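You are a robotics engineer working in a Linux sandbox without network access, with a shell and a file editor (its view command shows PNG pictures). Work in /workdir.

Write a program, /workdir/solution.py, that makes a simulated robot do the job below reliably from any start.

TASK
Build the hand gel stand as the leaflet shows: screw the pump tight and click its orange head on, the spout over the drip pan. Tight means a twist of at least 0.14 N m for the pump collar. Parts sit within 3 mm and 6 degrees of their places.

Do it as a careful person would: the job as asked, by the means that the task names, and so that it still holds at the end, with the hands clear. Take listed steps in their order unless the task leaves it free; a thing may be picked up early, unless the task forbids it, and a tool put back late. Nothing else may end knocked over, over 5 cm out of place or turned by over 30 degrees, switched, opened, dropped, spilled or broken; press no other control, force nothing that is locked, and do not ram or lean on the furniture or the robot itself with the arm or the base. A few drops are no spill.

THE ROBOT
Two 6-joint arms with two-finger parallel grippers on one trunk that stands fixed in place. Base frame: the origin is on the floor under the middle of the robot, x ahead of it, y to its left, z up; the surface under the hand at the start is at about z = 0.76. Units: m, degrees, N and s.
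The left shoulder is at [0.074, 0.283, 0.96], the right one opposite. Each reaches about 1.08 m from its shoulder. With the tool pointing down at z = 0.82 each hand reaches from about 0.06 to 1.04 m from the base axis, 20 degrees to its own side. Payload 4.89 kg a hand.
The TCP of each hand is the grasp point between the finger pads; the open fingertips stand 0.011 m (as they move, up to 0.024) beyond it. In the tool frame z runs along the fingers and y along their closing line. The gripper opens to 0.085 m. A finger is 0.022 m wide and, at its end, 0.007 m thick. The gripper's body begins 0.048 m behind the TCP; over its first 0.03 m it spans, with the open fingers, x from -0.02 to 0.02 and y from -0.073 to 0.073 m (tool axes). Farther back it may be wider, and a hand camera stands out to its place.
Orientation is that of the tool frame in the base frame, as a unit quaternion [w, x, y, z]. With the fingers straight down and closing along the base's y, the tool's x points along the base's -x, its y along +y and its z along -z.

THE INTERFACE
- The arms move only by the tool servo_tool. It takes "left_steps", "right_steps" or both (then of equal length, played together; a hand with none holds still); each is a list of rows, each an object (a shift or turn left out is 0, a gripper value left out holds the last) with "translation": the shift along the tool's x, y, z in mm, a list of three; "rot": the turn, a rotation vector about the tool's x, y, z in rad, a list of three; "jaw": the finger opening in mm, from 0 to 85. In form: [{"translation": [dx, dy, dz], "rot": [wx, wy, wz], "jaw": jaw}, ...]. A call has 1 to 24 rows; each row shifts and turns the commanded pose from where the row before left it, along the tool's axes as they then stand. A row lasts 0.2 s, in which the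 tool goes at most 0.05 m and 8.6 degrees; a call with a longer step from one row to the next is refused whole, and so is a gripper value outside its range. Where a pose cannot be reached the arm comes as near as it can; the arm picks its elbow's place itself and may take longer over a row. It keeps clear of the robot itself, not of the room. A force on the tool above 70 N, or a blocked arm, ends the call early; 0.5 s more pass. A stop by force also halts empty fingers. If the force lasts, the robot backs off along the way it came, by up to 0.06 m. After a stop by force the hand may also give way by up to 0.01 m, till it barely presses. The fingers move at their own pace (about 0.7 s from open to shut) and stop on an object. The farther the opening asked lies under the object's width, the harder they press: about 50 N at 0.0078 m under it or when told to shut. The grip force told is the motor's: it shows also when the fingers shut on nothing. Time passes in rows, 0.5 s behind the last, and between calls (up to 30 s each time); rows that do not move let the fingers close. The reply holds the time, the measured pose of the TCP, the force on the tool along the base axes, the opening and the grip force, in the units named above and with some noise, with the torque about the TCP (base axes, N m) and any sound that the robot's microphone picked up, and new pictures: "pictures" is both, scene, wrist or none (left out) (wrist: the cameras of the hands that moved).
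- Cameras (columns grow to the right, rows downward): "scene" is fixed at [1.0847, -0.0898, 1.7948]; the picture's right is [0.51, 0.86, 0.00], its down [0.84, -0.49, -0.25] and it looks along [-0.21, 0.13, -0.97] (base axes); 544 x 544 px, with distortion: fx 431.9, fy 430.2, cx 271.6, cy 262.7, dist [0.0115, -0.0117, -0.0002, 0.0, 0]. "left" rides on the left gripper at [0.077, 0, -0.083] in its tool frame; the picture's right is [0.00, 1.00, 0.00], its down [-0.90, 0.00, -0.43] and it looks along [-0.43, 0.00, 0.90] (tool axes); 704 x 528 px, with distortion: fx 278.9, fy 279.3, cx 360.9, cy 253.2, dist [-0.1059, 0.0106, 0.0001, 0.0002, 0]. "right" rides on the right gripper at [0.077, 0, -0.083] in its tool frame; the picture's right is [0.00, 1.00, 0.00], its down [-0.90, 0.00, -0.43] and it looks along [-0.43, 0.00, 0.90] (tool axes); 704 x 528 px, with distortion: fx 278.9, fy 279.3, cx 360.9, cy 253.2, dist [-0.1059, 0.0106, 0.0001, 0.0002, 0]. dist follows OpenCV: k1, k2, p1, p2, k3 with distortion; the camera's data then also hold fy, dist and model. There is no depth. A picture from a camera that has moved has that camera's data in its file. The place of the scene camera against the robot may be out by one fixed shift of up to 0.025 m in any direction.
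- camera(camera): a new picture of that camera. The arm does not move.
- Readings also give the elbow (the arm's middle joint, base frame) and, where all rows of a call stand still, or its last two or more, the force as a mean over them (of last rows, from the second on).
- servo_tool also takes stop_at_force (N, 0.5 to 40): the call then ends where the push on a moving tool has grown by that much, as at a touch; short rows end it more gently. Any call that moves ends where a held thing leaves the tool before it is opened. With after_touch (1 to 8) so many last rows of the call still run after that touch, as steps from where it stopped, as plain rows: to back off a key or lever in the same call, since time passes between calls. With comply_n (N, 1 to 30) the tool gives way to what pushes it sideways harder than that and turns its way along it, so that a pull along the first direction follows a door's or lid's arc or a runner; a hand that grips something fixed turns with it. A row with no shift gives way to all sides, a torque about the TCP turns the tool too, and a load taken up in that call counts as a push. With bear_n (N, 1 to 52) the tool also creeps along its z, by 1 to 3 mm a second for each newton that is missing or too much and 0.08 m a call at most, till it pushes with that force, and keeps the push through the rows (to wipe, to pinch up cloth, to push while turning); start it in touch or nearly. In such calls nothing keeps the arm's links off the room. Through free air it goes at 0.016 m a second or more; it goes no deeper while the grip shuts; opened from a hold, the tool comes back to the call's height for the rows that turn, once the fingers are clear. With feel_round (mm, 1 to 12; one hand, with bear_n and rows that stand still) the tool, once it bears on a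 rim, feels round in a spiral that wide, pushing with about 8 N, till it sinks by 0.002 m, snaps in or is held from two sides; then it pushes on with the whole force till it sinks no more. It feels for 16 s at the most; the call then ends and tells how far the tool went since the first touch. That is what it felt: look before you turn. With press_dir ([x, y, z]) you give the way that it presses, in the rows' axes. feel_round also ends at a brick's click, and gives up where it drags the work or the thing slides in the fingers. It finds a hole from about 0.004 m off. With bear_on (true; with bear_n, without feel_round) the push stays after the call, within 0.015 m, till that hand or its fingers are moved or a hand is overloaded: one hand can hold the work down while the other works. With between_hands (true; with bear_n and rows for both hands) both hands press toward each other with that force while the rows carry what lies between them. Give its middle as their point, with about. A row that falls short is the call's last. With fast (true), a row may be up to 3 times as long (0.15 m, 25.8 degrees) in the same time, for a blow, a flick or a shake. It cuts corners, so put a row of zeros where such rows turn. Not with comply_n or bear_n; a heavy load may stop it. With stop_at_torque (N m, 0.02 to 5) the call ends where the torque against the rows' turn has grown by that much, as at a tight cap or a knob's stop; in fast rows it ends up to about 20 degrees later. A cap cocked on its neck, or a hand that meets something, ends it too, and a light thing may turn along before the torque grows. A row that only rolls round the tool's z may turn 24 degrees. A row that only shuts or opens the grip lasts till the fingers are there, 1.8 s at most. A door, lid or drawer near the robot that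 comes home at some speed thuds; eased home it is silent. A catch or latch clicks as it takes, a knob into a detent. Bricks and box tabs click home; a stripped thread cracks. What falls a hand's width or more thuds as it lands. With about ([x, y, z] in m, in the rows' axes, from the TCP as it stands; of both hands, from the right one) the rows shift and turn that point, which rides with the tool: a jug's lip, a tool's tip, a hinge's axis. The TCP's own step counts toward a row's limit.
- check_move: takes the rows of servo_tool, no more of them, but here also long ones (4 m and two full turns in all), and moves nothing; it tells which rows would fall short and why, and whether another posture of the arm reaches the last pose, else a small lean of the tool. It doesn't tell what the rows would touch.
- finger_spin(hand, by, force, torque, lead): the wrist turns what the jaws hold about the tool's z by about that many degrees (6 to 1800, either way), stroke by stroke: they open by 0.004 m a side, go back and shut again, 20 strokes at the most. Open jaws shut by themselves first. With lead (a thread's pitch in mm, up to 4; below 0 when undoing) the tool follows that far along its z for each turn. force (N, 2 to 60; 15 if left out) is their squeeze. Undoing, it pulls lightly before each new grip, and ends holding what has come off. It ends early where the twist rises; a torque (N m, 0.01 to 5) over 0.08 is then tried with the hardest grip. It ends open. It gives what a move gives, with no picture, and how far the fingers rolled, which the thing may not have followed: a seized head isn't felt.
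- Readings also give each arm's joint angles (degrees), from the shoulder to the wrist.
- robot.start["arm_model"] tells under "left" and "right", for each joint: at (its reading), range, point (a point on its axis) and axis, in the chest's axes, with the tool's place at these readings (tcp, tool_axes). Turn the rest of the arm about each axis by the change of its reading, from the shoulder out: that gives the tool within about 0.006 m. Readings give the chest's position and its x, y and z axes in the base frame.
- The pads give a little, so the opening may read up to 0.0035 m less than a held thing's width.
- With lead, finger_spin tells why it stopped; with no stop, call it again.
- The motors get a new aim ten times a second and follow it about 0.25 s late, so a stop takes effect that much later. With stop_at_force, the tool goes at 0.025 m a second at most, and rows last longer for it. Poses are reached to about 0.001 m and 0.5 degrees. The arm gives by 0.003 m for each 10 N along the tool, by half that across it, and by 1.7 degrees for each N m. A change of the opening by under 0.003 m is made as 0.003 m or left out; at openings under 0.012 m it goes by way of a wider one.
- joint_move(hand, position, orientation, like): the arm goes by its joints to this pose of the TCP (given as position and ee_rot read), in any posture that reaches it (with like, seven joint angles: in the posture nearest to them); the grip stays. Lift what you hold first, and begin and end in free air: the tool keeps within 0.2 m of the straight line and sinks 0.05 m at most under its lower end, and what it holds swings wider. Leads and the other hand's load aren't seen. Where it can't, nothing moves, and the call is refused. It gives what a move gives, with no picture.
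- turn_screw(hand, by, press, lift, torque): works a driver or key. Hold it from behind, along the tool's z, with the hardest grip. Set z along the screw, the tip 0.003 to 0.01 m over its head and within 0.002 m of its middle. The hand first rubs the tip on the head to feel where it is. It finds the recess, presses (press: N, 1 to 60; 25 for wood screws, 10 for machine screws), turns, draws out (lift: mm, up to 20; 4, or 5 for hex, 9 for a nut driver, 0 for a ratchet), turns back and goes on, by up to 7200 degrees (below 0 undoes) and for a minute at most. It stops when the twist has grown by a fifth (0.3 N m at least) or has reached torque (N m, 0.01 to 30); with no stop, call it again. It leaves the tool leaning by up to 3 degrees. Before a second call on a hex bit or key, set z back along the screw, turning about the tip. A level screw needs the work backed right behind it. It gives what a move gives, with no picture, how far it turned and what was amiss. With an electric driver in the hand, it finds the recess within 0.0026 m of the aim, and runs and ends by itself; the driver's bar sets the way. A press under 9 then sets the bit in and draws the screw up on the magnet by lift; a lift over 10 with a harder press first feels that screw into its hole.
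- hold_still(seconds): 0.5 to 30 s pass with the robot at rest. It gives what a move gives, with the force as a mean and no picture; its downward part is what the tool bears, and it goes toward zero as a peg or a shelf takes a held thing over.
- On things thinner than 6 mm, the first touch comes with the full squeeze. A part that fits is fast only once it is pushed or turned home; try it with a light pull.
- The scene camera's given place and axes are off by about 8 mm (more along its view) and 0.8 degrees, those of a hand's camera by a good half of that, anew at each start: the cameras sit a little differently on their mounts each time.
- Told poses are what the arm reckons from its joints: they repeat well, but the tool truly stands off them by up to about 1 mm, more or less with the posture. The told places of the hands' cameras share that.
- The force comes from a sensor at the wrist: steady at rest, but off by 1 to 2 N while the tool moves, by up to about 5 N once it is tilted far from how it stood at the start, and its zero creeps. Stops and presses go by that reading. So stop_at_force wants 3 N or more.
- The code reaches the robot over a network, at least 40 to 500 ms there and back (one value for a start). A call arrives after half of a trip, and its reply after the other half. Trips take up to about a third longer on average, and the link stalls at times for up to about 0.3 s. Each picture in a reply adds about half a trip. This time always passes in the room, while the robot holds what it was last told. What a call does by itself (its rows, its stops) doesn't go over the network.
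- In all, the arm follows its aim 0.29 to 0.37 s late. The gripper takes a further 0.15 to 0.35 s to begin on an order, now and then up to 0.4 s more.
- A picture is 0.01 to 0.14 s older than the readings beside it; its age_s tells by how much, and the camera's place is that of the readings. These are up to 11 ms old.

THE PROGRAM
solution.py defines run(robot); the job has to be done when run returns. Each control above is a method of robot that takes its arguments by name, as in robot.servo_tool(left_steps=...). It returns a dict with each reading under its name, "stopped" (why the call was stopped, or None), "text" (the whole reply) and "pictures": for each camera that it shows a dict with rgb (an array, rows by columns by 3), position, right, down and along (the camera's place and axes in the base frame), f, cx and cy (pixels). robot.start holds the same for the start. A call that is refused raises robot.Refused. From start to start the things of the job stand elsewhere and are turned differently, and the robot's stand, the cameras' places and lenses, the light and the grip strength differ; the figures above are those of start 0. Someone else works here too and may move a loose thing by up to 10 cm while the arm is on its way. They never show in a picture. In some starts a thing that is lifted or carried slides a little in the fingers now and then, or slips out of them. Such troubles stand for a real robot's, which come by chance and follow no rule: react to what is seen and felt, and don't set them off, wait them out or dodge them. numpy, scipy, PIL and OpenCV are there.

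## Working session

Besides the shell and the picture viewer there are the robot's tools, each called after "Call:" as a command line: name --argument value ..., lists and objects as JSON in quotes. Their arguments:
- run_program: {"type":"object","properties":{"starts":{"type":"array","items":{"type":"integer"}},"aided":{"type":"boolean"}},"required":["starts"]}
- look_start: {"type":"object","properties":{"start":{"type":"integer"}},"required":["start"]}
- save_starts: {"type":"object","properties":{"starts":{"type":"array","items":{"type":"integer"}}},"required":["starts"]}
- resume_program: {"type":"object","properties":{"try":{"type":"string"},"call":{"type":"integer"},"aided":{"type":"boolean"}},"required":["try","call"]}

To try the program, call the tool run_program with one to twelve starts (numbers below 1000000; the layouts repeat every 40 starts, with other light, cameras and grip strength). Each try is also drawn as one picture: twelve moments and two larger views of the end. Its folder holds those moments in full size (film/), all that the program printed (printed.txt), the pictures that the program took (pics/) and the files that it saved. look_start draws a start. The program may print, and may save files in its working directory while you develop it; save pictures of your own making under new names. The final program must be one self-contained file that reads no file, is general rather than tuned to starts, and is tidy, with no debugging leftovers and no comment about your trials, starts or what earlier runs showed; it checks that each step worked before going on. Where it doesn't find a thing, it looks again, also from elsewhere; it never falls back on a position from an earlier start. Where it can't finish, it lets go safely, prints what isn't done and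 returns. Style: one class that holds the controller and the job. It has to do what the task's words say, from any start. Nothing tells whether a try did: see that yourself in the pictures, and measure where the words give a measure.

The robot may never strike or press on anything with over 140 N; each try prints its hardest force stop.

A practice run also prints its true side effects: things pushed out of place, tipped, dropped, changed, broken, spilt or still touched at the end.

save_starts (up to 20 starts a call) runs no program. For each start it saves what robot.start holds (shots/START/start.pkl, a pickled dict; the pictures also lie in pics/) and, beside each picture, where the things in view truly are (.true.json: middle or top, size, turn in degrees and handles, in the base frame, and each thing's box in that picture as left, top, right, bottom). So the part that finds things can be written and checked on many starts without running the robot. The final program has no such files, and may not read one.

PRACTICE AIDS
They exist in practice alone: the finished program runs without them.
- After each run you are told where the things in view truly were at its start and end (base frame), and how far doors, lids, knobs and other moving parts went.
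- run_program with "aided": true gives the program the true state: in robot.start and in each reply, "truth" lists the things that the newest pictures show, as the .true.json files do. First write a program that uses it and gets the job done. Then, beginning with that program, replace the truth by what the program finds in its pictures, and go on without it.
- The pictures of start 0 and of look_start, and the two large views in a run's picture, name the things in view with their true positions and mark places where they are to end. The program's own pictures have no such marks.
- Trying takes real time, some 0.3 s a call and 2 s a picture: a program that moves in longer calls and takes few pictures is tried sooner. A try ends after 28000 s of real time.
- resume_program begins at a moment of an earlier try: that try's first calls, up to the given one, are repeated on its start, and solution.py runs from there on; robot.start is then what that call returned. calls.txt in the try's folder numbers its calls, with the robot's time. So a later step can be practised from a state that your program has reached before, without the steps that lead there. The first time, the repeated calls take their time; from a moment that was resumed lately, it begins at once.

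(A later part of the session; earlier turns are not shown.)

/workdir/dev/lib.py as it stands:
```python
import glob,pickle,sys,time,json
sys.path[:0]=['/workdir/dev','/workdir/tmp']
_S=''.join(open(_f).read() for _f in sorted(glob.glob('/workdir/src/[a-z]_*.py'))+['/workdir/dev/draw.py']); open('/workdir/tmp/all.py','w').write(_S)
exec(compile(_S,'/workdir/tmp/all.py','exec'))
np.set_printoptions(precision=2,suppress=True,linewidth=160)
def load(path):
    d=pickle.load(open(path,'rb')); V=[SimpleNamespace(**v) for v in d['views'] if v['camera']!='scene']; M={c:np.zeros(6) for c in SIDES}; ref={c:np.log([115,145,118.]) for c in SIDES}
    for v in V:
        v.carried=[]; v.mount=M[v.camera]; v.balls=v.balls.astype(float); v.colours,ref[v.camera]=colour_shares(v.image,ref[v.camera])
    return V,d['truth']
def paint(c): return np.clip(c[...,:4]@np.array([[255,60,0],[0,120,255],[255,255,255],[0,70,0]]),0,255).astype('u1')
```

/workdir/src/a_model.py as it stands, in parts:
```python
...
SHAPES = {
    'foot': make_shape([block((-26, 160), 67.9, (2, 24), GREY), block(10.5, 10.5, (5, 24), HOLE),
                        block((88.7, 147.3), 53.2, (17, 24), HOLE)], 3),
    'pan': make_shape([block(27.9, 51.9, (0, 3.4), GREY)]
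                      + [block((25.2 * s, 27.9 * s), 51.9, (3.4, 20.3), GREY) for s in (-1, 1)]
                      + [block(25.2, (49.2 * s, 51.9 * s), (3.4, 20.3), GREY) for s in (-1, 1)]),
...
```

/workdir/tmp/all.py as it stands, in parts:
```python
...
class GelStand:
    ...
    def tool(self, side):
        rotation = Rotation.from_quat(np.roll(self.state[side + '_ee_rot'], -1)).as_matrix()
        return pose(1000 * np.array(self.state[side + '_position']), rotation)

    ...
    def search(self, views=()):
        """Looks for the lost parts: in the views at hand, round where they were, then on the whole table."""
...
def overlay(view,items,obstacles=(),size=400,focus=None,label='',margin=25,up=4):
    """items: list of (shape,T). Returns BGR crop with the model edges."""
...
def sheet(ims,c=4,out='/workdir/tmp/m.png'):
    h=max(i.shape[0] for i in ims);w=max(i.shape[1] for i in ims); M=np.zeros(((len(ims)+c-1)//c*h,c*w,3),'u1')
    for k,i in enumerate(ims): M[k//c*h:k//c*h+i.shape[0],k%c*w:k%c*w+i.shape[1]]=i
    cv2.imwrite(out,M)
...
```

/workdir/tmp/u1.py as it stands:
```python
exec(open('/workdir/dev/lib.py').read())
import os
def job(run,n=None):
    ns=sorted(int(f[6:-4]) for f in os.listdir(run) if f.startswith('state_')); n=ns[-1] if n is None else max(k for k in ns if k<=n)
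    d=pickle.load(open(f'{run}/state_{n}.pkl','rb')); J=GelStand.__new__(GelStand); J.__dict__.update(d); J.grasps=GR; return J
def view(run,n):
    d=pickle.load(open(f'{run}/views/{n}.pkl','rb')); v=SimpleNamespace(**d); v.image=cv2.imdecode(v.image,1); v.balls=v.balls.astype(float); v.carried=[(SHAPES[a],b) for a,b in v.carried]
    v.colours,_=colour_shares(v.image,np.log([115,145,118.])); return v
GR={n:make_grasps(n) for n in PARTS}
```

```bash
cd /workdir && for k in 1 19; do echo == $k; awk '/MARK screw/{f=1} f' runs/042_start$k/log.txt | grep -v "hold\|locate\|leaflet" | head -14 | cut -c1-210; n=$(grep "tighten True" runs/042_start$k/log.txt | sed 's/\[//; s/ .*//'); awk -v n=$n '$1>n-14 && $1<n+5' runs/042_start$k/moves.txt | cut -c1-170; done; grep -h "CHECK" runs/042_start{1,19}/log.txt | cut -c1-80
```

```text
== 1
[461 1178] MARK screw
[525 1387]   tighten True steps 12 M 0.20 zero -0.01 F [ 0.4  0.2 -1.1] grip 17.7
[528 1393] MARK head
[533 1406]   review low ['sign 0.47/118']
[536 1415]   leg head left STAGE [894.8 239.8 770.2] up [0. 0. 1.] w 63.7 cost 25 tilt 13>15 last 0.79/230 all 0.75 [-0.2  0.  -0.1 -0.2  0.3 -0.1]
[547 1440] MARK head
[555 1459]   leg head left final w 28.4 cost 16 tilt 15>15 last 0.62/176 all 0.71 [ 0.   0.1  0.3  0.2  0.  -0.1]
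[564 1475]   measure 2 | foot 0.81/419 [ 0.9  2.8 -0.2] err[ 1.  -0.4  0.2] | pump 0.79/417 [ 0.3 -1.7  0.5  0.   0.4  0.2] err[ 0.1  1.  -0.8]
[566 1477]   measure 3 | foot 0.79/707 [-0.1  0.6  0.1] err[1.  0.3 0.3] | pump 0.74/552 [ 0.7 -2.4 -0.3 -0.1  0.1  0.1] err[ 0.6  0.9 -1.4]
[568 1483]   lower head aside [0. 0.] h 8.8 off [ 0.1 -0.2] F [ 0.   0.2 -0.3] stop
[576 1496] HEARD snap
[580 1503]   press limit 42 sunk 8.2
[582 1508] MARK head
[588 1519]   measure 2 | foot 0.86/475 [-0.5 -1.1 -0. ] err[ 0.5 -0.8  0.3] | head 0.76/440 [ 0.7 -2.6 -0.1 -0.1  1.6 -0.2] err[ 0.  -0.4 -1.1]
512 1365.8 l 3 set_jaw screw [845.7  14.9 920.1] gap 33.3/18 F [ 0.7  0.1 -1.3] M 0.04 0.05 -0.02  
513 1367.1 l 23 screw screw [845.5  14.9 920.1] gap 33.3/19 F [ 0.  -0.1 -1. ] M 0.00 0.04 -0.03 stopped in row 4 (left hand): the torque grew by the amount asked; the co
514 1368.7 l 4 tighten tighten [846.   15.7 920.2] gap 33.3/18 F [-1.  -0.1 -1.4] M -0.06 0.03 0.01  
515 1370.3 l 4 tighten tighten [845.9  15.6 920.1] gap 33.3/18 F [-0.7 -0.2 -1.7] M -0.04 0.02 0.06  
516 1372.0 l 4 tighten tighten [845.8  15.4 920.2] gap 33.3/18 F [-0.6 -0.8  0.1] M 0.02 0.09 0.08  
517 1373.6 l 4 tighten tighten [845.8  15.3 920.1] gap 33.3/18 F [-1.1 -0.2 -1. ] M -0.03 -0.05 0.11  
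518 1375.2 l 4 tighten tighten [845.7  15.2 920.1] gap 33.3/19 F [-0.6  0.6 -0.5] M -0.09 -0.02 0.13  
519 1376.8 l 4 tighten tighten [845.7  15.2 920.1] gap 33.3/19 F [-0.5  0.2 -1.8] M -0.09 0.04 0.13  
520 1378.5 l 4 tighten tighten [845.6  15.2 920. ] gap 33.3/18 F [-0.6  0.1 -0.5] M 0.02 -0.03 0.15  
521 1380.1 l 4 tighten tighten [845.6  15.2 920. ] gap 33.3/18 F [-0.2 -0.3 -1.1] M 0.06 0.08 0.18  
522 1381.7 l 4 tighten tighten [845.7  15.4 920. ] gap 33.3/18 F [-0.5 -1.3 -1.2] M 0.17 0.03 0.17  
523 1383.3 l 4 tighten tighten [845.6  15.4 920. ] gap 33.3/18 F [-0.5 -0.3 -0.9] M 0.08 0.01 0.18  
524 1385.0 l 4 tighten tighten [845.5  15.3 920. ] gap 33.3/18 F [ 0.2  0.2 -1.2] M -0.01 0.05 0.18  
525 1386.6 l 4 tighten tighten [845.5  15.3 919.9] gap 33.3/18 F [ 0.4  0.2 -1.1] M 0.02 0.06 0.20  
526 1388.6 l 6 screw screw [846.1  17.1 920.2] gap 33.3/17 F [-0.1 -0.1 -1. ] M 0.04 0.04 -0.02  
527 1390.4 l 3 set_jaw screw [846.1  17.1 920.3] gap 44.4/0 F [-0.1 -0.1 -1.2] M 0.09 0.01 -0.01  
528 1392.6 l 7 line back_out [846.   17.1 949.7] gap 44.4/0 F [-0.1  0.2 -1.4] M 0.10 -0.06 -0.03  
529 1398.7 l 19 travel photograph [966.1 215.1 892.7] gap 44.4/0 F [ 0.7  0.  -1.3] M 0.08 -0.04 0.00  
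== 19
[369 989] MARK screw
[432 1174]   tighten False steps 24 M 0.01 zero -0.05 F [ 1.5 -1.7  1.5] grip 17.0
[452 1230]   tighten True steps 8 M 0.17 zero -0.04 F [ 0.4 -1.5 -1.8] grip 17.4
[455 1236] MARK head
[462 1251]   leg head left final w 28.4 cost 13 tilt 2>0 last 0.75/200 all 0.79 [-0.  -0.  -0.2 -0.4 -0.1  0.1]
[471 1268]   measure 2 | foot 0.81/436 [-0.2  0.3 -0. ] err[0.4 1.1 0.8] | pump 0.82/405 [ 0.5 -1.2 -0.5  0.2  0.2 -0. ] err[ 0.8  0.8 -1.2]
[473 1271]   measure 3 | foot 0.82/628 [-0.1 -0.  -0. ] err[0.3 1.  0.7] | pump 0.83/592 [ 0.6 -1.1 -0.5  0.2  0.4  0. ] err[ 0.8  0.8 -1.2]
[475 1278]   lower head aside [0. 0.] h 8.8 off [ 0.1 -0.3] F [ 0.7 -0.7 -0.2] stop
[484 1293] HEARD snap
[488 1300]   press limit 31 sunk 8.6
[490 1305] MARK head
[494 1313]   measure 2 | foot 0.88/461 [ 0.3 -0.1 -0.1] err[0.6 0.8 0.7] | head 0.72/429 [ 0.9 -2.1 -0.3 -0.5  1.6  0. ] err[ 0.4  1.5 -0.8]
[494 1313] CHECK head True [ 2.3 -0.8  1.7]
[494 1313] MARK sign
439 1197.2 l 3 set_jaw screw [796.9  19.  920.3] gap 33.2/17 F [ 0.7 -0.1 -1.2] M 0.01 0.11 -0.03  
440 1206.7 l 23 screw screw [796.6  18.8 919.6] gap 33.2/17 F [ 1.1 -0.9 -1.2] M 0.09 0.15 -0.01  
441 1208.6 l 3 set_jaw screw [796.5  18.7 919.6] gap 44.4/0 F [ 1.2 -1.3 -1.4] M 0.25 0.16 -0.02  
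442 1212.5 l 15 line screw [796.5  18.8 920.4] gap 44.4/0 F [ 1.1 -0.9 -1.3] M 0.13 0.16 -0.03  
443 1214.6 l 3 set_jaw screw [796.5  18.8 920.4] gap 33.2/18 F [ 1.1 -0.8 -1.2] M 0.15 0.18 -0.03  
444 1216.1 l 23 screw screw [796.5  18.6 920.4] gap 33.2/18 F [ 1.5 -0.5 -1.1] M 0.12 0.20 -0.02 stopped in row 4 (left hand): the torque grew by the amount asked; the co
445 1217.8 l 4 tighten tighten [796.3  18.4 920.3] gap 33.2/17 F [ 1.1 -0.6 -1.4] M 0.17 0.25 -0.03  
446 1219.6 l 4 tighten tighten [796.5  18.5 920.5] gap 33.2/18 F [ 1.  -1.2 -0.8] M 0.03 0.23 0.05  
447 1221.3 l 4 tighten tighten [796.7  18.9 920.6] gap 33.2/17 F [ 0.5 -2.6 -0.7] M 0.06 0.28 0.11  
448 1223.0 l 4 tighten tighten [796.5  18.5 920.5] gap 33.2/17 F [ 0.1 -2.5 -1.4] M 0.07 0.14 0.07  
449 1224.7 l 4 tighten tighten [796.5  18.4 920.6] gap 33.2/17 F [ 0.5 -1.4 -1.7] M 0.05 0.15 0.10  
450 1226.4 l 4 tighten tighten [796.7  18.5 920.6] gap 33.2/17 F [-0.4 -2.5 -1. ] M -0.12 0.22 0.13  
451 1228.1 l 4 tighten tighten [796.7  18.4 920.6] gap 33.2/17 F [ 0.9 -1.3 -1.2] M 0.01 0.22 0.13  
452 1229.8 l 4 tighten tighten [796.6  18.2 920.8] gap 33.2/17 F [ 0.4 -1.5 -1.8] M 0.08 0.08 0.17  
453 1231.9 l 6 screw screw [796.9  20.3 920.7] gap 33.2/18 F [ 0.7  0.  -1.2] M 0.03 0.16 -0.04  
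454 1233.8 l 3 set_jaw screw [796.9  20.3 920.7] gap 43.5/0 F [ 0.8  0.  -1. ] M 0.00 0.17 -0.06  
455 1236.0 l 6 line back_out [796.4  20.7 950.6] gap 43.5/0 F [ 1.  -0.7 -1.2] M 0.10 0.18 -0.04  
456 1239.8 l 13 travel photograph [883.4 159.2 892.4] gap 43.5/0 F [ 0.5 -1.9 -1.7] M 0.35 -0.06 0.00  
[134 383] CHECK pan True [1.  0.4 0.4]
[191 525] CHECK grid True [ 0.9 -0.3  0.4]
[225 607] CHECK post True [0.9 0.4 1.3]
[280 748] CHECK cradle True [ 0.7 -0.3  0.3]
[313 830] CHECK sleeve True [0.2 0.5 1. ]
[347 906] CHECK bottle True [ 0.8 -0.8  0.3]
[400 1028] CHECK ring True [0.2 0.  1. ]
[461 1178] CHECK pump True [1.8 0.1 0.2]
[588 1519] CHECK head True [ 2.8 -0.6  1.6]
[618 1588] CHECK sign True [0.5 0.5 0.3]
[110 321] CHECK pan True [0.  0.1 0.4]
[140 392] CHECK grid True [ 0.5 -0.2  0.4]
[170 467] CHECK post True [1.  0.1 1.2]
[226 620] CHECK cradle True [ 0.4 -0.2  0.4]
[266 727] CHECK sleeve True [0.4 0.6 1.2]
[300 810] CHECK bottle True [ 0.4 -0.5  0.6]
[332 891] CHECK ring True [ 1.  -0.4  0.5]
[369 989] CHECK pump True [ 1.6 -0.1  0.3]
[494 1313] CHECK head True [ 2.3 -0.8  1.7]
[526 1392] CHECK sign True [ 0.5 -0.8  0.2]
```

```bash
cd /workdir && python - <<'EOF'
import re,glob,numpy as np
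for k in (1,19,0,12,28,39):
    out=[];side=''
    for l in open(f'runs/042_start{k}/log.txt'):
        if '  leg ' in l: side=l.split()[4][0].upper()+l.split()[3][:2]
        m=re.search(r'measure (\d) \| foot (\S+)/(\d+) \[[^\]]*\] (old)?err\[([^\]]*)\]',l)
        if m: v=np.array(m[5].split(),float); out.append('%s%s %.1f,%.1f'%(side,'o' if m[4] else '',v[0],v[1])); side=''
    print(k,'|'.join(out))
EOF
awk '$1>=445 && $1<=470' runs/042_start1/moves.txt | cut -c1-120; grep -A3 "^\[4[45][0-9] " runs/042_start1/log.txt | grep measure | cut -c1-220
```

```text
1 Lpa 0.6,-0.1| 0.8,0.6| 0.5,0.4|Lgr 1.2,0.1| 1.1,-0.3| 0.5,-0.4|Rpo 0.7,-2.2| 0.8,-2.3| 1.1,-2.1|Rcr 0.9,-2.5| 0.9,-2.5| 0.3,-2.3|Rsl 0.4,-2.0| 0.4,-1.8| 0.1,-2.4|Lbo 0.9,-3.0| 0.8,-0.2| 0.5,-0.8|Lri 0.1,-0.6| 0.1,-0.6| -0.0,-0.5|Rpu 0.4,-2.9| 0.3,-3.1| 0.2,-2.9|Lhe 1.0,-0.4| 1.0,0.3| 0.5,-0.8|Lsi 1.2,-0.9| 1.2,-1.0| 0.9,-0.1
19 Rpa 0.1,0.8| 0.2,0.6| 0.5,0.5|Rgr 0.5,0.9| 0.5,0.9| 0.8,0.9|Rpo 0.5,0.5| 0.5,0.5| 0.9,1.3|Lcr 0.5,1.4| 0.4,1.2| 0.7,1.3|Rsl 0.6,0.4| 0.8,0.7| -0.0,0.5|Lbo 0.4,1.1| 0.3,1.2| 0.7,1.3|Lri -1.4,0.8| 0.4,0.9| 0.2,1.3|Rpu 0.2,1.3| 0.2,1.2| 0.6,0.8|Lhe 0.4,1.1| 0.3,1.0| 0.6,0.8|Lsi 0.4,1.4| 0.4,1.2| 0.6,1.8
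0 Rpa 0.1,-0.4| 0.1,-0.5| 0.0,-0.2|Rgr 0.0,-0.2| 0.1,-0.2| 0.2,-0.0|Lpo 0.4,0.1| 0.4,0.5| -0.2,0.7|Lcr 0.3,0.5| 0.1,0.6| 0.2,0.5|Rsl -0.1,-0.0| -0.0,0.1| 0.3,0.1|Lbo 0.5,0.3| 0.6,0.5| 0.4,0.7|Lri 0.5,0.2| 0.5,0.3| 0.2,0.7|Lpu 0.6,1.4| 1.8,1.6| 0.4,0.8|Lhe 0.4,0.5| 0.6,0.4| 0.6,0.0|Lsi 0.2,0.6| 0.2,0.8| 0.4,1.1
12 Lpa 0.0,-0.7| 0.3,-0.8| -0.4,-0.3|Rgr -0.8,0.4| -0.4,0.5| -0.2,0.4|Lpo -0.0,-0.4| 0.0,-0.4| -0.2,-0.8|Lcr -0.0,-0.3| 0.0,-0.4| 0.1,-0.5|Rsl -0.4,-0.4| -0.3,-0.5| -0.6,-0.0|Lbo -0.2,-0.8| -0.1,-1.0| -0.1,-1.2|Lri -0.2,-0.0| -0.2,-0.2| 0.2,-0.6|Lpu 1.3,-0.2| 1.5,-0.5| 0.1,-0.8|Lhe 0.1,-0.8| 0.1,-0.7| 0.0,-0.9|Lsi -0.1,-0.8| -0.1,-1.1| -0.1,-0.3
28 Rpa 1.1,0.2| 1.0,0.2| 1.6,0.3|Rgr 1.4,0.3| 1.3,0.3| 1.6,0.5|Rpo 1.5,-0.1| 1.4,-0.3| 1.3,-0.2|Lcr 0.5,-0.0| 0.7,-0.1| 0.1,-0.2|Rsl 1.7,1.2| 1.8,1.2| 1.6,0.8|Lbo 0.1,0.0| 0.2,-0.3| -0.1,-0.2|Lri -0.4,-0.1| -0.5,0.1| -0.0,0.3|Lpu 1.3,1.1| 1.4,1.1| -0.1,0.9|Lhe 0.1,0.0| 0.2,0.2| -0.0,-0.3|Lsi 0.5,-0.1| 0.5,-0.4| 0.4,0.6
39 Rpa -0.5,0.6| -0.4,0.6| 0.2,0.5|Rgr -0.6,0.3| -0.6,0.3| -0.2,0.4|Rpo 0.1,0.3| 0.2,0.3| 0.3,0.1|Rcr 0.2,0.8| 0.2,1.0| -0.1,0.3|Rsl -0.3,0.4| -0.2,0.4| 0.1,0.4|Rbo 0.5,-0.4| 0.5,-0.2| 0.2,0.3|Lri 0.8,1.0| 0.8,0.7| 0.9,0.8|Rpu 0.1,0.2| -0.0,0.2| -0.1,-0.4|Lhe 1.0,-0.3| 0.9,-0.3| 0.6,0.0|Lsi 0.0,0.3| 0.6,0.4| 0.5,1.3
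446 1139.2 r 7 line insert [ 846.4   -2.5 1008.3] gap 33.7/19 F [-0.6  0.9  0.1] M -0.16 -0.04 -0.09  
447 1143.3 r 16 line lower [846.4  -2.5 999.4] gap 33.7/20 F [-0.5  0.8  0.1] M -0.18 -0.05 -0.10  
448 1148.9 r 24 line lower [846.4  -2.3 939.6] gap 33.7/19 F [-0.4  0.9  0.4] M -0.22 -0.03 -0.06  
449 1151.3 r 8 line lower [847.3  -2.5 927.4] gap 33.7/19 F [-0.5  1.1  0.3] M -0.22 -0.03 -0.10  
450 1153.6 r 16 line lower [847.1  -2.6 924.7] gap 33.7/20 F [-0.5  1.   1.7] M -0.18 -0.05 -0.12 stopped in row 9 (righ
451 1155.5 r 5 line insert [846.9  -2.7 928.7] gap 33.7/19 F [-0.6  0.8 -0.3] M -0.10 -0.06 -0.11  
452 1157.1 r 4 line insert [845.3  -1.7 928.6] gap 33.7/19 F [-0.9  0.6 -0.2] M -0.15 -0.09 -0.15  
453 1158.7 r 4 line lower [845.4  -1.5 927.1] gap 33.7/19 F [-0.8  0.7 -0.1] M -0.17 -0.06 -0.10  
454 1162.7 r 16 line lower [845.1  -2.  918.4] gap 33.7/19 F [-0.4  0.7  0.2] M -0.21 -0.03 -0.07  
455 1165.3 r 16 line lower [845.   -2.2 914.9] gap 33.7/19 F [-0.6  0.9  1.5] M -0.13 -0.04 -0.11 stopped in row 10 (rig
456 1167.1 r 3 set_jaw let_go [845.   -2.2 915. ] gap 45.9/0 F [-0.7  0.8  0.7] M -0.19 -0.06 -0.10  
457 1169.6 r 8 line back_out [844.3 -44.5 940.6] gap 45.9/0 F [-0.7  1.  -0.2] M -0.14 -0.04 -0.10  
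458 1174.1 r 18 travel photograph [881.6  -5.8 981.6] gap 45.9/0 F [-0.5 -0.4 -0.2] M 0.03 -0.11 -0.04  
460 1178.5 r 16 travel photograph [821.6 -21.1 981.7] gap 45.9/0 F [ 0.6 -1.1  1.4] M 0.12 0.08 0.02  
462 1184.2 r 23 travel park [ 398.9 -558.6 1198.5] gap 45.9/0 F [-0.6 -0.8  0.3] M 0.14 0.03 -0.01  
463 1185.8 r 4 line settle [ 399.7 -560.8 1200. ] gap 45.9/0 F [ 0.4 -0.6  0.6] M 0.08 0.04 0.00  
464 1187.3 l 3 set_jaw come_in [ 400.   559.8 1200.4] gap 44.4/0 F [-0.2  0.5 -0.3] M -0.06 -0.01 -0.02  
465 1193.0 l 24 travel come_in [847.6  16.4 950.3] gap 44.4/0 F [ 0.   0.4 -0.2] M -0.01 0.01 -0.02  
466 1194.4 l 3 travel come_in [847.6  16.5 950.1] gap 44.4/0 F [-0.4  0.5 -0.7] M -0.06 -0.01 -0.01  
467 1196.0 l 4 line settle [846.3  16.1 950. ] gap 44.4/0 F [ 0.3  0.7 -0.5] M -0.07 0.04 -0.01  
468 1197.3 l 2 line reach [846.1  16.3 945.2] gap 44.4/0 F [ 0.6  0.7 -0.4] M -0.05 0.10 0.00  
469 1200.5 l 12 line reach [846.3  16.1 920.5] gap 44.4/0 F [ 0.1  0.4 -0.1] M -0.01 0.02 -0.01  
470 1202.3 l 3 set_jaw screw [846.3  16.  920.5] gap 33.3/19 F [-0.   0.4 -0. ] M -0.01 0.09 -0.01  
[443 1134]   measure 2 | foot 0.88/85 [ 0.4 -2.5  0. ] err[ 0.4 -2.9  0.3] | bottle 0.80/663 [-0.6 -1.  -0.2 -0.2 -0.   0.4] err[-0.3 -2.7  0.6]
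[445 1136]   measure 3 | foot 0.93/122 [-0.1 -0.4  0.2] err[ 0.3 -3.1  0.2] | bottle 0.79/860 [-0.5 -1.8  0.1 -0.6 -0.1  0.3] err[-0.3 -3.3  0.9]
[461 1178]   measure 2 | foot 0.81/436 [-0.1  0.3 -0.2] err[ 0.2 -2.9  0.2] | pump 0.78/456 [-0.4 -1.7  0.1 -0.   0.2  0.1] err[ 0.7 -1.6 -1.1]
```

```bash
cd /workdir && awk '{n=substr($1,2)+0} n>=100 && n<=165' runs/042_start31/log.txt | cut -c1-230; echo ...;  awk '{n=substr($1,2)+0} n>=345 && n<=362 || n>=436 && n<=475' runs/042_start31/log.txt | cut -c1-230; awk '$1>=116 && $1<=126' runs/042_start31/moves.txt | cut -c1-150
```

```text
[101 288] MARK pan
[105 296]   locate pan right 0.87/1357 [ 847.4 -427.   771. ] moved 1.6 tilt 0.2 err[-0.6  0.   0.1]
[108 302]   leg pan right final w 55.8 cost 12 tilt 0>0 last 0.82/674 all 0.85 [-0.2  0.1  0.3 -0.1  0.1 -0. ]
[113 312]   hold pan gap 56.1/17 | 0.79/674 [ 0.1  0.1  0.1 -0.5 -0.4 -0.1] | 0.79/675 [ 0.3  0.1 -0.  -0.5 -0.4 -0.1] err[ 0.1 -0.  -0.1]
[118 322]   hold pan gap 56.1/17 | 0.48/680 [ 0.4 -0.5  0.5 -0.1 -0.2 -0.1] | 0.47/676 [ 0.2 -0.4  2.1 -0.2  1.5 -0.3] err[ 0.1 -0.8  5.5]
[118 322]   measure 2 | foot 0.75/971 [-0.6  0.3  0. ] err[-0.8  0.2  0.6]
[119 323] STOPPED stopped in row 4 (right hand): the held thing left the tool; the commanded pose is now the measured one
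[119 323] TROUBLE the pan is not in the hand ['install', 'insert', 'line_up', 'travel', 'follow']
[121 327] MARK pan
[126 338]   measure 2 | foot 0.85/734 [ 0.4 -0.  -0.1] err[-0.4  0.1  0.6] | pan 0.53/1201 [-0.7  0.4  1.3 -0.1  1.7  0.1] err[ 3.2 -0.6 -2.3]
[126 338] CHECK pan True [0.6 1.3 1.7]
[126 338] MARK grid
[130 346] LOSE pump [ 656.4 -218.7  787.8] err[ 14.8 -12.7  -0.2]
[130 346]   review low ['pump 0.19/200']
[150 394] FOUND pump [ 642. -206.  788.] err[0.3 0.  0.7]
[150 394]   locate grid right 0.74/2214 [ 645.6 -385.   765.8] moved 0.2 tilt 6.6 err[-0.   0.2 -0. ]
[155 408]   leg grid right final w 4.0 cost 11 tilt 7>0 last 0.66/1058 all 0.71 [-0.2 -0.1 -0.2  0.1  0.1 -0.1]
[160 419]   hold grid gap 4.7/44 | 0.69/699 [ 0.1  0.4 -0.1 -0.1 -0.3  0.2] | 0.68/706 [ 0.5  0.4 -0.6 -0.1 -0.3  0.1] err[-0.1  0.1 -0.6]
[165 429]   hold grid gap 4.7/44 | 0.66/731 [-0.2  0.2 -0.1 -0.4 -0.6 -0.2] | 0.67/722 [-0.6  0.3 -0.  -0.4 -0.  -0.2] err[-1.1  0.6 -0.5]
[165 429]   measure 2 | foot 0.85/729 [-0.5  0.   0.1] err[-0.9  0.2  0.6] | pan 0.48/885 [-0.7  0.7  2.1  0.   0.8 -0.1] err[ 2.5 -0.2 -1.4]
...
[347 833]   lower grid aside [-0.  -1.1] h 4.4 off [ 0.7 -1.3] F [ 0.  -0.4  5.2] stop
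[353 845]   lower grid aside [0.  1.1] h 2.9 off [0.9 0.9] F [0.9 0.3 1.4] stop
[355 850] MARK grid
[359 858]   measure 2 | foot 0.85/627 [-0.1 -0.4  0.2] err[-0.5  0.6  0.5] | grid 0.60/2012 [-0.4  0.4  4.1 -0.  -0.  -0.7] err[0.1 0.  0.4]
[359 858] CHECK grid False [0.6 4.1 0.7]
[436 1033] TROUBLE the grid does not go in ['install', 'insert']
[439 1040]   hold grid gap 4.7/44 | 0.64/715 [ 0.4 -0.1  0.3  0.3  0.2 -0.1] | 0.62/706 [ 1.3 -0.1  0.   0.6 -1.   0.2] err[ 0.2  0.4 -0.3]
[443 1050] MARK grid
[447 1059] LOSE pump [ 641.7 -205.7  788.6] err[110.1 -30.6  13. ]
[447 1059]   review low ['cradle 0.58/123', 'bottle 0.60/393', 'pump 0.08/256']
[466 1109] FOUND pump [ 539.  -178.4  776.5] err[0.2 0.3 0.1]
[466 1109]   locate grid right 0.75/2276 [ 755.3 -416.   770.8] moved 0.5 tilt 0.0 err[-0.7  0.   0.1]
[469 1120]   leg grid right final w 31.0 cost 29 tilt 0>0 last 0.72/1164 all 0.74 [-0.   0.1  0.1  0.   0.1 -0. ]
[474 1130]   hold grid gap 31.9/17 | 0.66/886 [-0.1 -0.  -0.1 -0.1 -0.4  0.2] | 0.61/889 [ 0.2 -0.1 -0.2 -0.2 -0.7  0.4] err[ 0.3 -0.1 -0.3]
117 321.5 r 5 travel photograph [ 827.8 -130.5  852.4] gap 56.1/17 F [ 0.7  0.2 -0.1] M -0.03 0.18 0.00  
119 322.8 r 5 travel line_up [ 856.7 -129.7  837.9] gap 51.5/0 F [1.2 0.1 0.4] M -0.01 0.04 -0.01 stopped in row 4 (right hand): the held thing left t
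120 324.6 r 3 set_jaw empty_hand [ 856.8 -129.8  837.7] gap 68.5/0 F [ 0.8 -0.1  0.3] M 0.02 0.11 0.01  
121 327.1 r 9 line back_out [ 856.8 -129.6  887.3] gap 68.5/0 F [ 0.5 -0.   0.5] M -0.03 0.08 -0.01  
122 329.9 r 10 travel photograph [813.5 -86.  894.6] gap 68.5/0 F [ 1.1 -0.1  0.5] M 0.06 0.16 -0.01  
124 335.6 r 24 travel photograph [ 842.3 -107.8  906.3] gap 68.5/0 F [ 1.3 -1.9  0.7] M 0.30 0.20 -0.02  
125 337.5 r 6 travel photograph [ 845.8 -109.   910.2] gap 68.5/0 F [ 1.8 -2.   0.8] M 0.30 0.26 -0.05  
```

```bash
cd /workdir && awk '{n=substr($1,2)+0} n>=186 && n<=345' runs/042_start12/log.txt | cut -c1-200; awk '$1>=296 && $1<=311' runs/042_start12/moves.txt | cut -c1-150; python - <<'EOF'
import re,glob,collections
d=collections.defaultdict(list)
for f in glob.glob('runs/042_start*/log.txt')+glob.glob('runs/035_start*/log.txt'):
    prev=''
    for l in open(f):
        if 'CHECK' in l and 'True' in l:
            m=re.findall(r'\| (\w+) (\S+)/(\d+)',prev)
            if m: d[m[-1][0]].append(int(100*float(m[-1][1])))
        prev=l
for k,v in d.items(): print(k,sorted(v))
EOF
```

```text
[191 509]   locate post left 0.82/675 [694.5 -80.  770.8] moved 0.5 tilt 0.1 err[-0.4 -0.2 -0.2]
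[194 516]   leg post left final w 19.8 cost 9 tilt 0>0 last 0.76/139 all 0.80 [ 0.  -0.2 -0.2 -0.  -0.   0.4]
[199 527]   hold post gap 20.0/16 | 0.83/162 [-0.   0.2 -0.   0.4 -0.1  0.1] | 0.82/167 [ 0.1  0.2 -0.5  0.3 -0.1  0. ] err[-0.4 -0.3 -0. ]
[200 529] STOPPED stopped in row 8 (left hand): the held thing left the tool; the commanded pose is now the measured one
[200 529] TROUBLE the post is not in the hand ['install', 'insert', 'line_up', 'photograph', 'travel', 'follow']
[200 529] LOSE post [791.3  55.  828.6] err[43.5 67.9 57.6]
[263 692] FOUND post [ 749.  -218.9  780.2] err[-0.3  0.1 -0.5]
[263 692] MARK post
[268 708]   locate post right 0.80/937 [746.6 -28.4 780.6] moved 0.5 tilt 90.0 err[-0.2  0.6 -0.4]
[271 716]   leg post right STAGE [ 923.3 -282.4  780.1] up [1. 0. 0.] w 19.8 cost 32 tilt 1>0 last 0.94/257 all 0.82 [-0.1  0.1  0.  -0.  -0.   0.1]
[276 727]   hold post gap 20.0/17 | 0.68/247 [-0.4  0.4 -0.7 -0.8  0.6 -0.1] | 0.77/253 [ 0.2  1.   0.9 -0.3 -0.4  0.2] err[-1.2  0.5 -0.8]
[279 734]   hold post gap 20.0/17 | 0.83/251 [ 0.2 -0.2  0.4  0.7 -0.1  0.2] | 0.87/251 [-0.3 -0.3  2.6  0.3 -0.8  0.1] err[ 0.4  0.6 -0.9]
[283 746] MARK post
[287 753]   locate post right 0.62/917 [ 922.6 -281.9  780.7] moved 1.7 tilt 90.0 err[ 0.2  0.1 -0.4]
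[290 759]   leg post right final w 19.8 cost 23 tilt 45>45 last 0.71/207 all 0.64 [-0.   0.1  0.1 -0.1  0.1 -0.7]
[295 771]   hold post gap 20.0/20 | 0.45/95 [-0.2 -0.1 -0.3 -0.  -0.4  0.1] | 0.90/92 [-0.9  0.  -0.8 -0.1  0.   0.1] err[-0.3  0.8  0.4]
[299 779]   hold post gap 20.0/21 | 0.27/89 [ 0.1 -0.   0.1  0.2  0.3  0.2] | 0.28/89 [ 0.1 -0.   0.1  0.3  0.4  0.1] err[ 0.2 -6.8  4.1]
[299 779] TROUBLE the post does not sit in the hand as it should ['install', 'insert', 'line_up', 'check_hold', 'check_hold']
[301 783]   hold post gap 20.0/21 | 0.24/89 [-0.   0.  -0.  -0.   0.   0.2] | 0.24/88 [0.  0.  0.  0.1 0.2 0.3] err[ 0.3 -6.5  7.3]
[304 791] MARK post
[313 814] LOSE post [ 788.7 -100.9  778.2] err[  0.8 -86.   72.2]
[313 814] FOUND post [ 787.8 -108.2  780.4] err[-0.  -0.6  0.6]
[317 826]   review low ['head 0.46/144']
[317 826]   locate post left 0.87/927 [ 787.7 -108.2  780.1] moved 111.7 tilt 77.2 err[ 0.  -0.6  0.3]
[321 838]   leg post left final w 19.8 cost 23 tilt 32>45 last 0.91/214 all 0.86 [ 0.   0.1  0.1  0.1 -0.  -0. ]
[326 849]   hold post gap 20.0/21 | 0.59/127 [-0.3  0.1 -0.3 -0.1 -0.6  0. ] | 0.85/125 [-1.4  0.1 -0.5  0.  -0.2  0. ] err[-0.6 -1.3  0.3]
[331 860]   hold post gap 20.0/20 | 0.81/123 [-0.2  0.  -0.2 -0.1 -0.1 -0. ] | 0.88/119 [-1.9 -0.1  1.   0.3  0.1 -0.2] err[ 0.  -0.6  0.5]
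[331 860]   measure 2 | foot 0.80/591 [ 0.2 -0.5 -0.2] err[-0.  -0.4  0.7]
[333 862]   hold post gap 20.0/21 | 0.77/122 [-0.1  0.1 -0.1  0.1  0.1 -0.1] | 0.81/120 [-1.4  0.   1.   0.2  0.2 -0.1] err[-0.4  0.1  0.2]
[333 862]   measure 3 | foot 0.81/776 [0. 0. 0.] err[ 0.  -0.4  0.6]
[337 874]   lower post aside [0. 0.] h 0.7 off [-0.7  0. ] F [-0.1  1.7  0.4] stop
[339 878] MARK post
[345 895]   measure 2 | foot 0.84/650 [-0.2 -0.7  0.2] err[-0.2 -0.8  0.5] | post 0.73/718 [-0.3  0.3  1.1  0.  -0.1 -1. ] err[-0.6 -0.5  0.6]
[345 895] CHECK post True [0.5 1.1 1. ]
[345 895] MARK cradle
296 776.7 r 24 travel photograph [739.2 113.9 902.4] gap 20.0/20 F [-0.8 -0.6  0.2] M -0.11 -0.14 0.00  
298 778.8 r 5 travel photograph [709.1  84.1 901.8] gap 20.0/21 F [-0.9 -0.4  0.2] M -0.12 -0.11 0.00  
300 782.7 r 12 travel put_down [ 788.2 -117.6  893. ] gap 20.0/21 F [-1.1 -0.4  0.1] M -0.12 -0.18 -0.06  
302 786.9 r 17 line put_down [ 788.7 -117.1  855.9] gap 20.0/20 F [-1.6 -0.9  5.6] M -0.03 -0.14 0.01 stopped in row 16 (right hand): the force on the
303 788.7 r 3 set_jaw let_go [ 788.6 -117.1  855.9] gap 32.4/0 F [-0.5 -0.4  1. ] M -0.03 -0.11 0.00  
304 791.1 r 8 line back_out [ 788.6 -152.8  890.6] gap 32.4/0 F [-0.5 -0.1  1. ] M -0.12 -0.11 -0.01  
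305 796.1 r 20 travel park [ 399.2 -558.5 1199.1] gap 32.4/0 F [-1.2  0.1  0.6] M -0.01 -0.07 0.01  
306 797.7 r 4 line settle [ 399.8 -560.8 1200.3] gap 32.4/0 F [-0.7  0.7  0.6] M -0.12 -0.11 0.01  
307 803.4 l 24 travel photograph [730.  -83.2 970.2] gap 16.8/0 F [-1.1 -1.6 -0.8] M 0.23 -0.13 0.10  
308 804.8 l 3 travel photograph [730.1 -83.5 970.3] gap 16.8/0 F [-1.7 -1.8 -0.9] M 0.19 -0.13 0.07  
309 806.4 l 4 line settle [734.8 -81.  972.3] gap 16.8/0 F [-2.5 -0.9 -1.3] M 0.13 -0.33 -0.01  
311 812.0 l 22 travel photograph [768.9 -11.3 940.8] gap 16.8/0 F [1.2 2.6 0. ] M -0.28 0.17 -0.10  
pan [53, 79, 79, 79, 81, 84, 84, 84, 85, 85, 86, 86, 86, 87, 87, 87, 88, 88, 88, 89, 89, 90, 94]
grid [66, 69, 69, 69, 69, 70, 70, 71, 71, 71, 71, 71, 71, 72, 72, 73, 73, 73, 73, 74, 75, 75, 75]
post [66, 73, 74, 74, 75, 77, 77, 77, 77, 79, 80, 80, 80, 80, 81, 81, 82, 82, 82, 82, 82, 83, 84]
cradle [73, 74, 76, 77, 78, 79, 81, 82, 82, 83, 83, 83, 83, 84, 84, 84, 84, 85, 85, 85, 86, 89]
sleeve [59, 74, 80, 80, 81, 81, 82, 83, 83, 85, 85, 85, 86, 86, 86, 87, 87, 88, 89, 90, 90]
bottle [55, 63, 64, 66, 68, 74, 75, 76, 77, 78, 79, 80, 82, 82, 82, 83, 83, 84, 84, 85, 85]
ring [69, 72, 73, 73, 74, 76, 76, 78, 78, 78, 78, 78, 80, 80, 80, 81, 81, 81, 83, 85]
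pump [64, 69, 73, 73, 75, 75, 75, 76, 76, 76, 77, 77, 77, 78, 78, 78, 78, 78, 78, 79, 79, 80, 80, 80, 80, 81, 81, 81]
head [72, 73, 74, 74, 75, 76, 77, 77, 77, 77, 79, 79, 79, 80, 80, 80, 80, 80, 82, 82]
sign [75, 76, 76, 77, 78, 78, 79, 79, 80, 81, 82, 82, 82, 82, 82, 83, 84, 84]
```

```bash
cd /workdir && grep -h " hold " runs/042_start*/log.txt runs/035_start*/log.txt -H | python -c "
import sys,re
for l in sys.stdin:
    m=re.findall(r'\| (\S+)/(\d+)',l)
    if m and max(float(a) for a,b in m)<.62: print(l.split('/')[1],l.split(':',1)[1].split()[0][1:],l.split()[3],m,l[l.rfind('err'):].strip())
" > tmp/lowholds.txt; cat tmp/lowholds.txt
cat > tmp/v2.py <<'EOF'
exec(open('/workdir/tmp/u1.py').read())
ims=[]
for l in open('tmp/lowholds.txt'):
    run,n,name=l.split()[:3]; run='runs/'+run
    ns=[int(f[:-4]) for f in os.listdir(run+'/views') if int(f[:-4])<=int(n)]; v=view(run,max(ns)); v.carried=[]
    ims.append(overlay(v,[(SHAPES[name],v.tool@v.held['pose'])],[],label=run[5:]+' '+n,size=280))
sheet(ims[:20],5,'tmp/m.png')
EOF
python tmp/v2.py
```

```text
042_start1 420 pump [('0.50', '79'), ('0.55', '79')] err[-0.8 -0.8  0.2]
042_start12 299 post [('0.27', '89'), ('0.28', '89')] err[ 0.2 -6.8  4.1]
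042_start12 301 post [('0.24', '89'), ('0.24', '88')] err[ 0.3 -6.5  7.3]
042_start28 498 head [('0.61', '222'), ('0.61', '222')] err[-0.5  0.8 -0.3]
042_start28 500 head [('0.61', '222'), ('0.60', '223')] err[ 0.2  0.6 -0.6]
042_start31 118 pan [('0.48', '680'), ('0.47', '676')] err[ 0.1 -0.8  5.5]
042_start31 233 grid [('0.59', '909'), ('0.55', '952')] err[-0.4  0.5  2.4]
042_start31 237 grid [('0.23', '914'), ('0.27', '907')] err[-1.1 -0.6  9.2]
042_start31 479 grid [('0.23', '880'), ('0.48', '877')] err[1.7 0.6 0.7]
```

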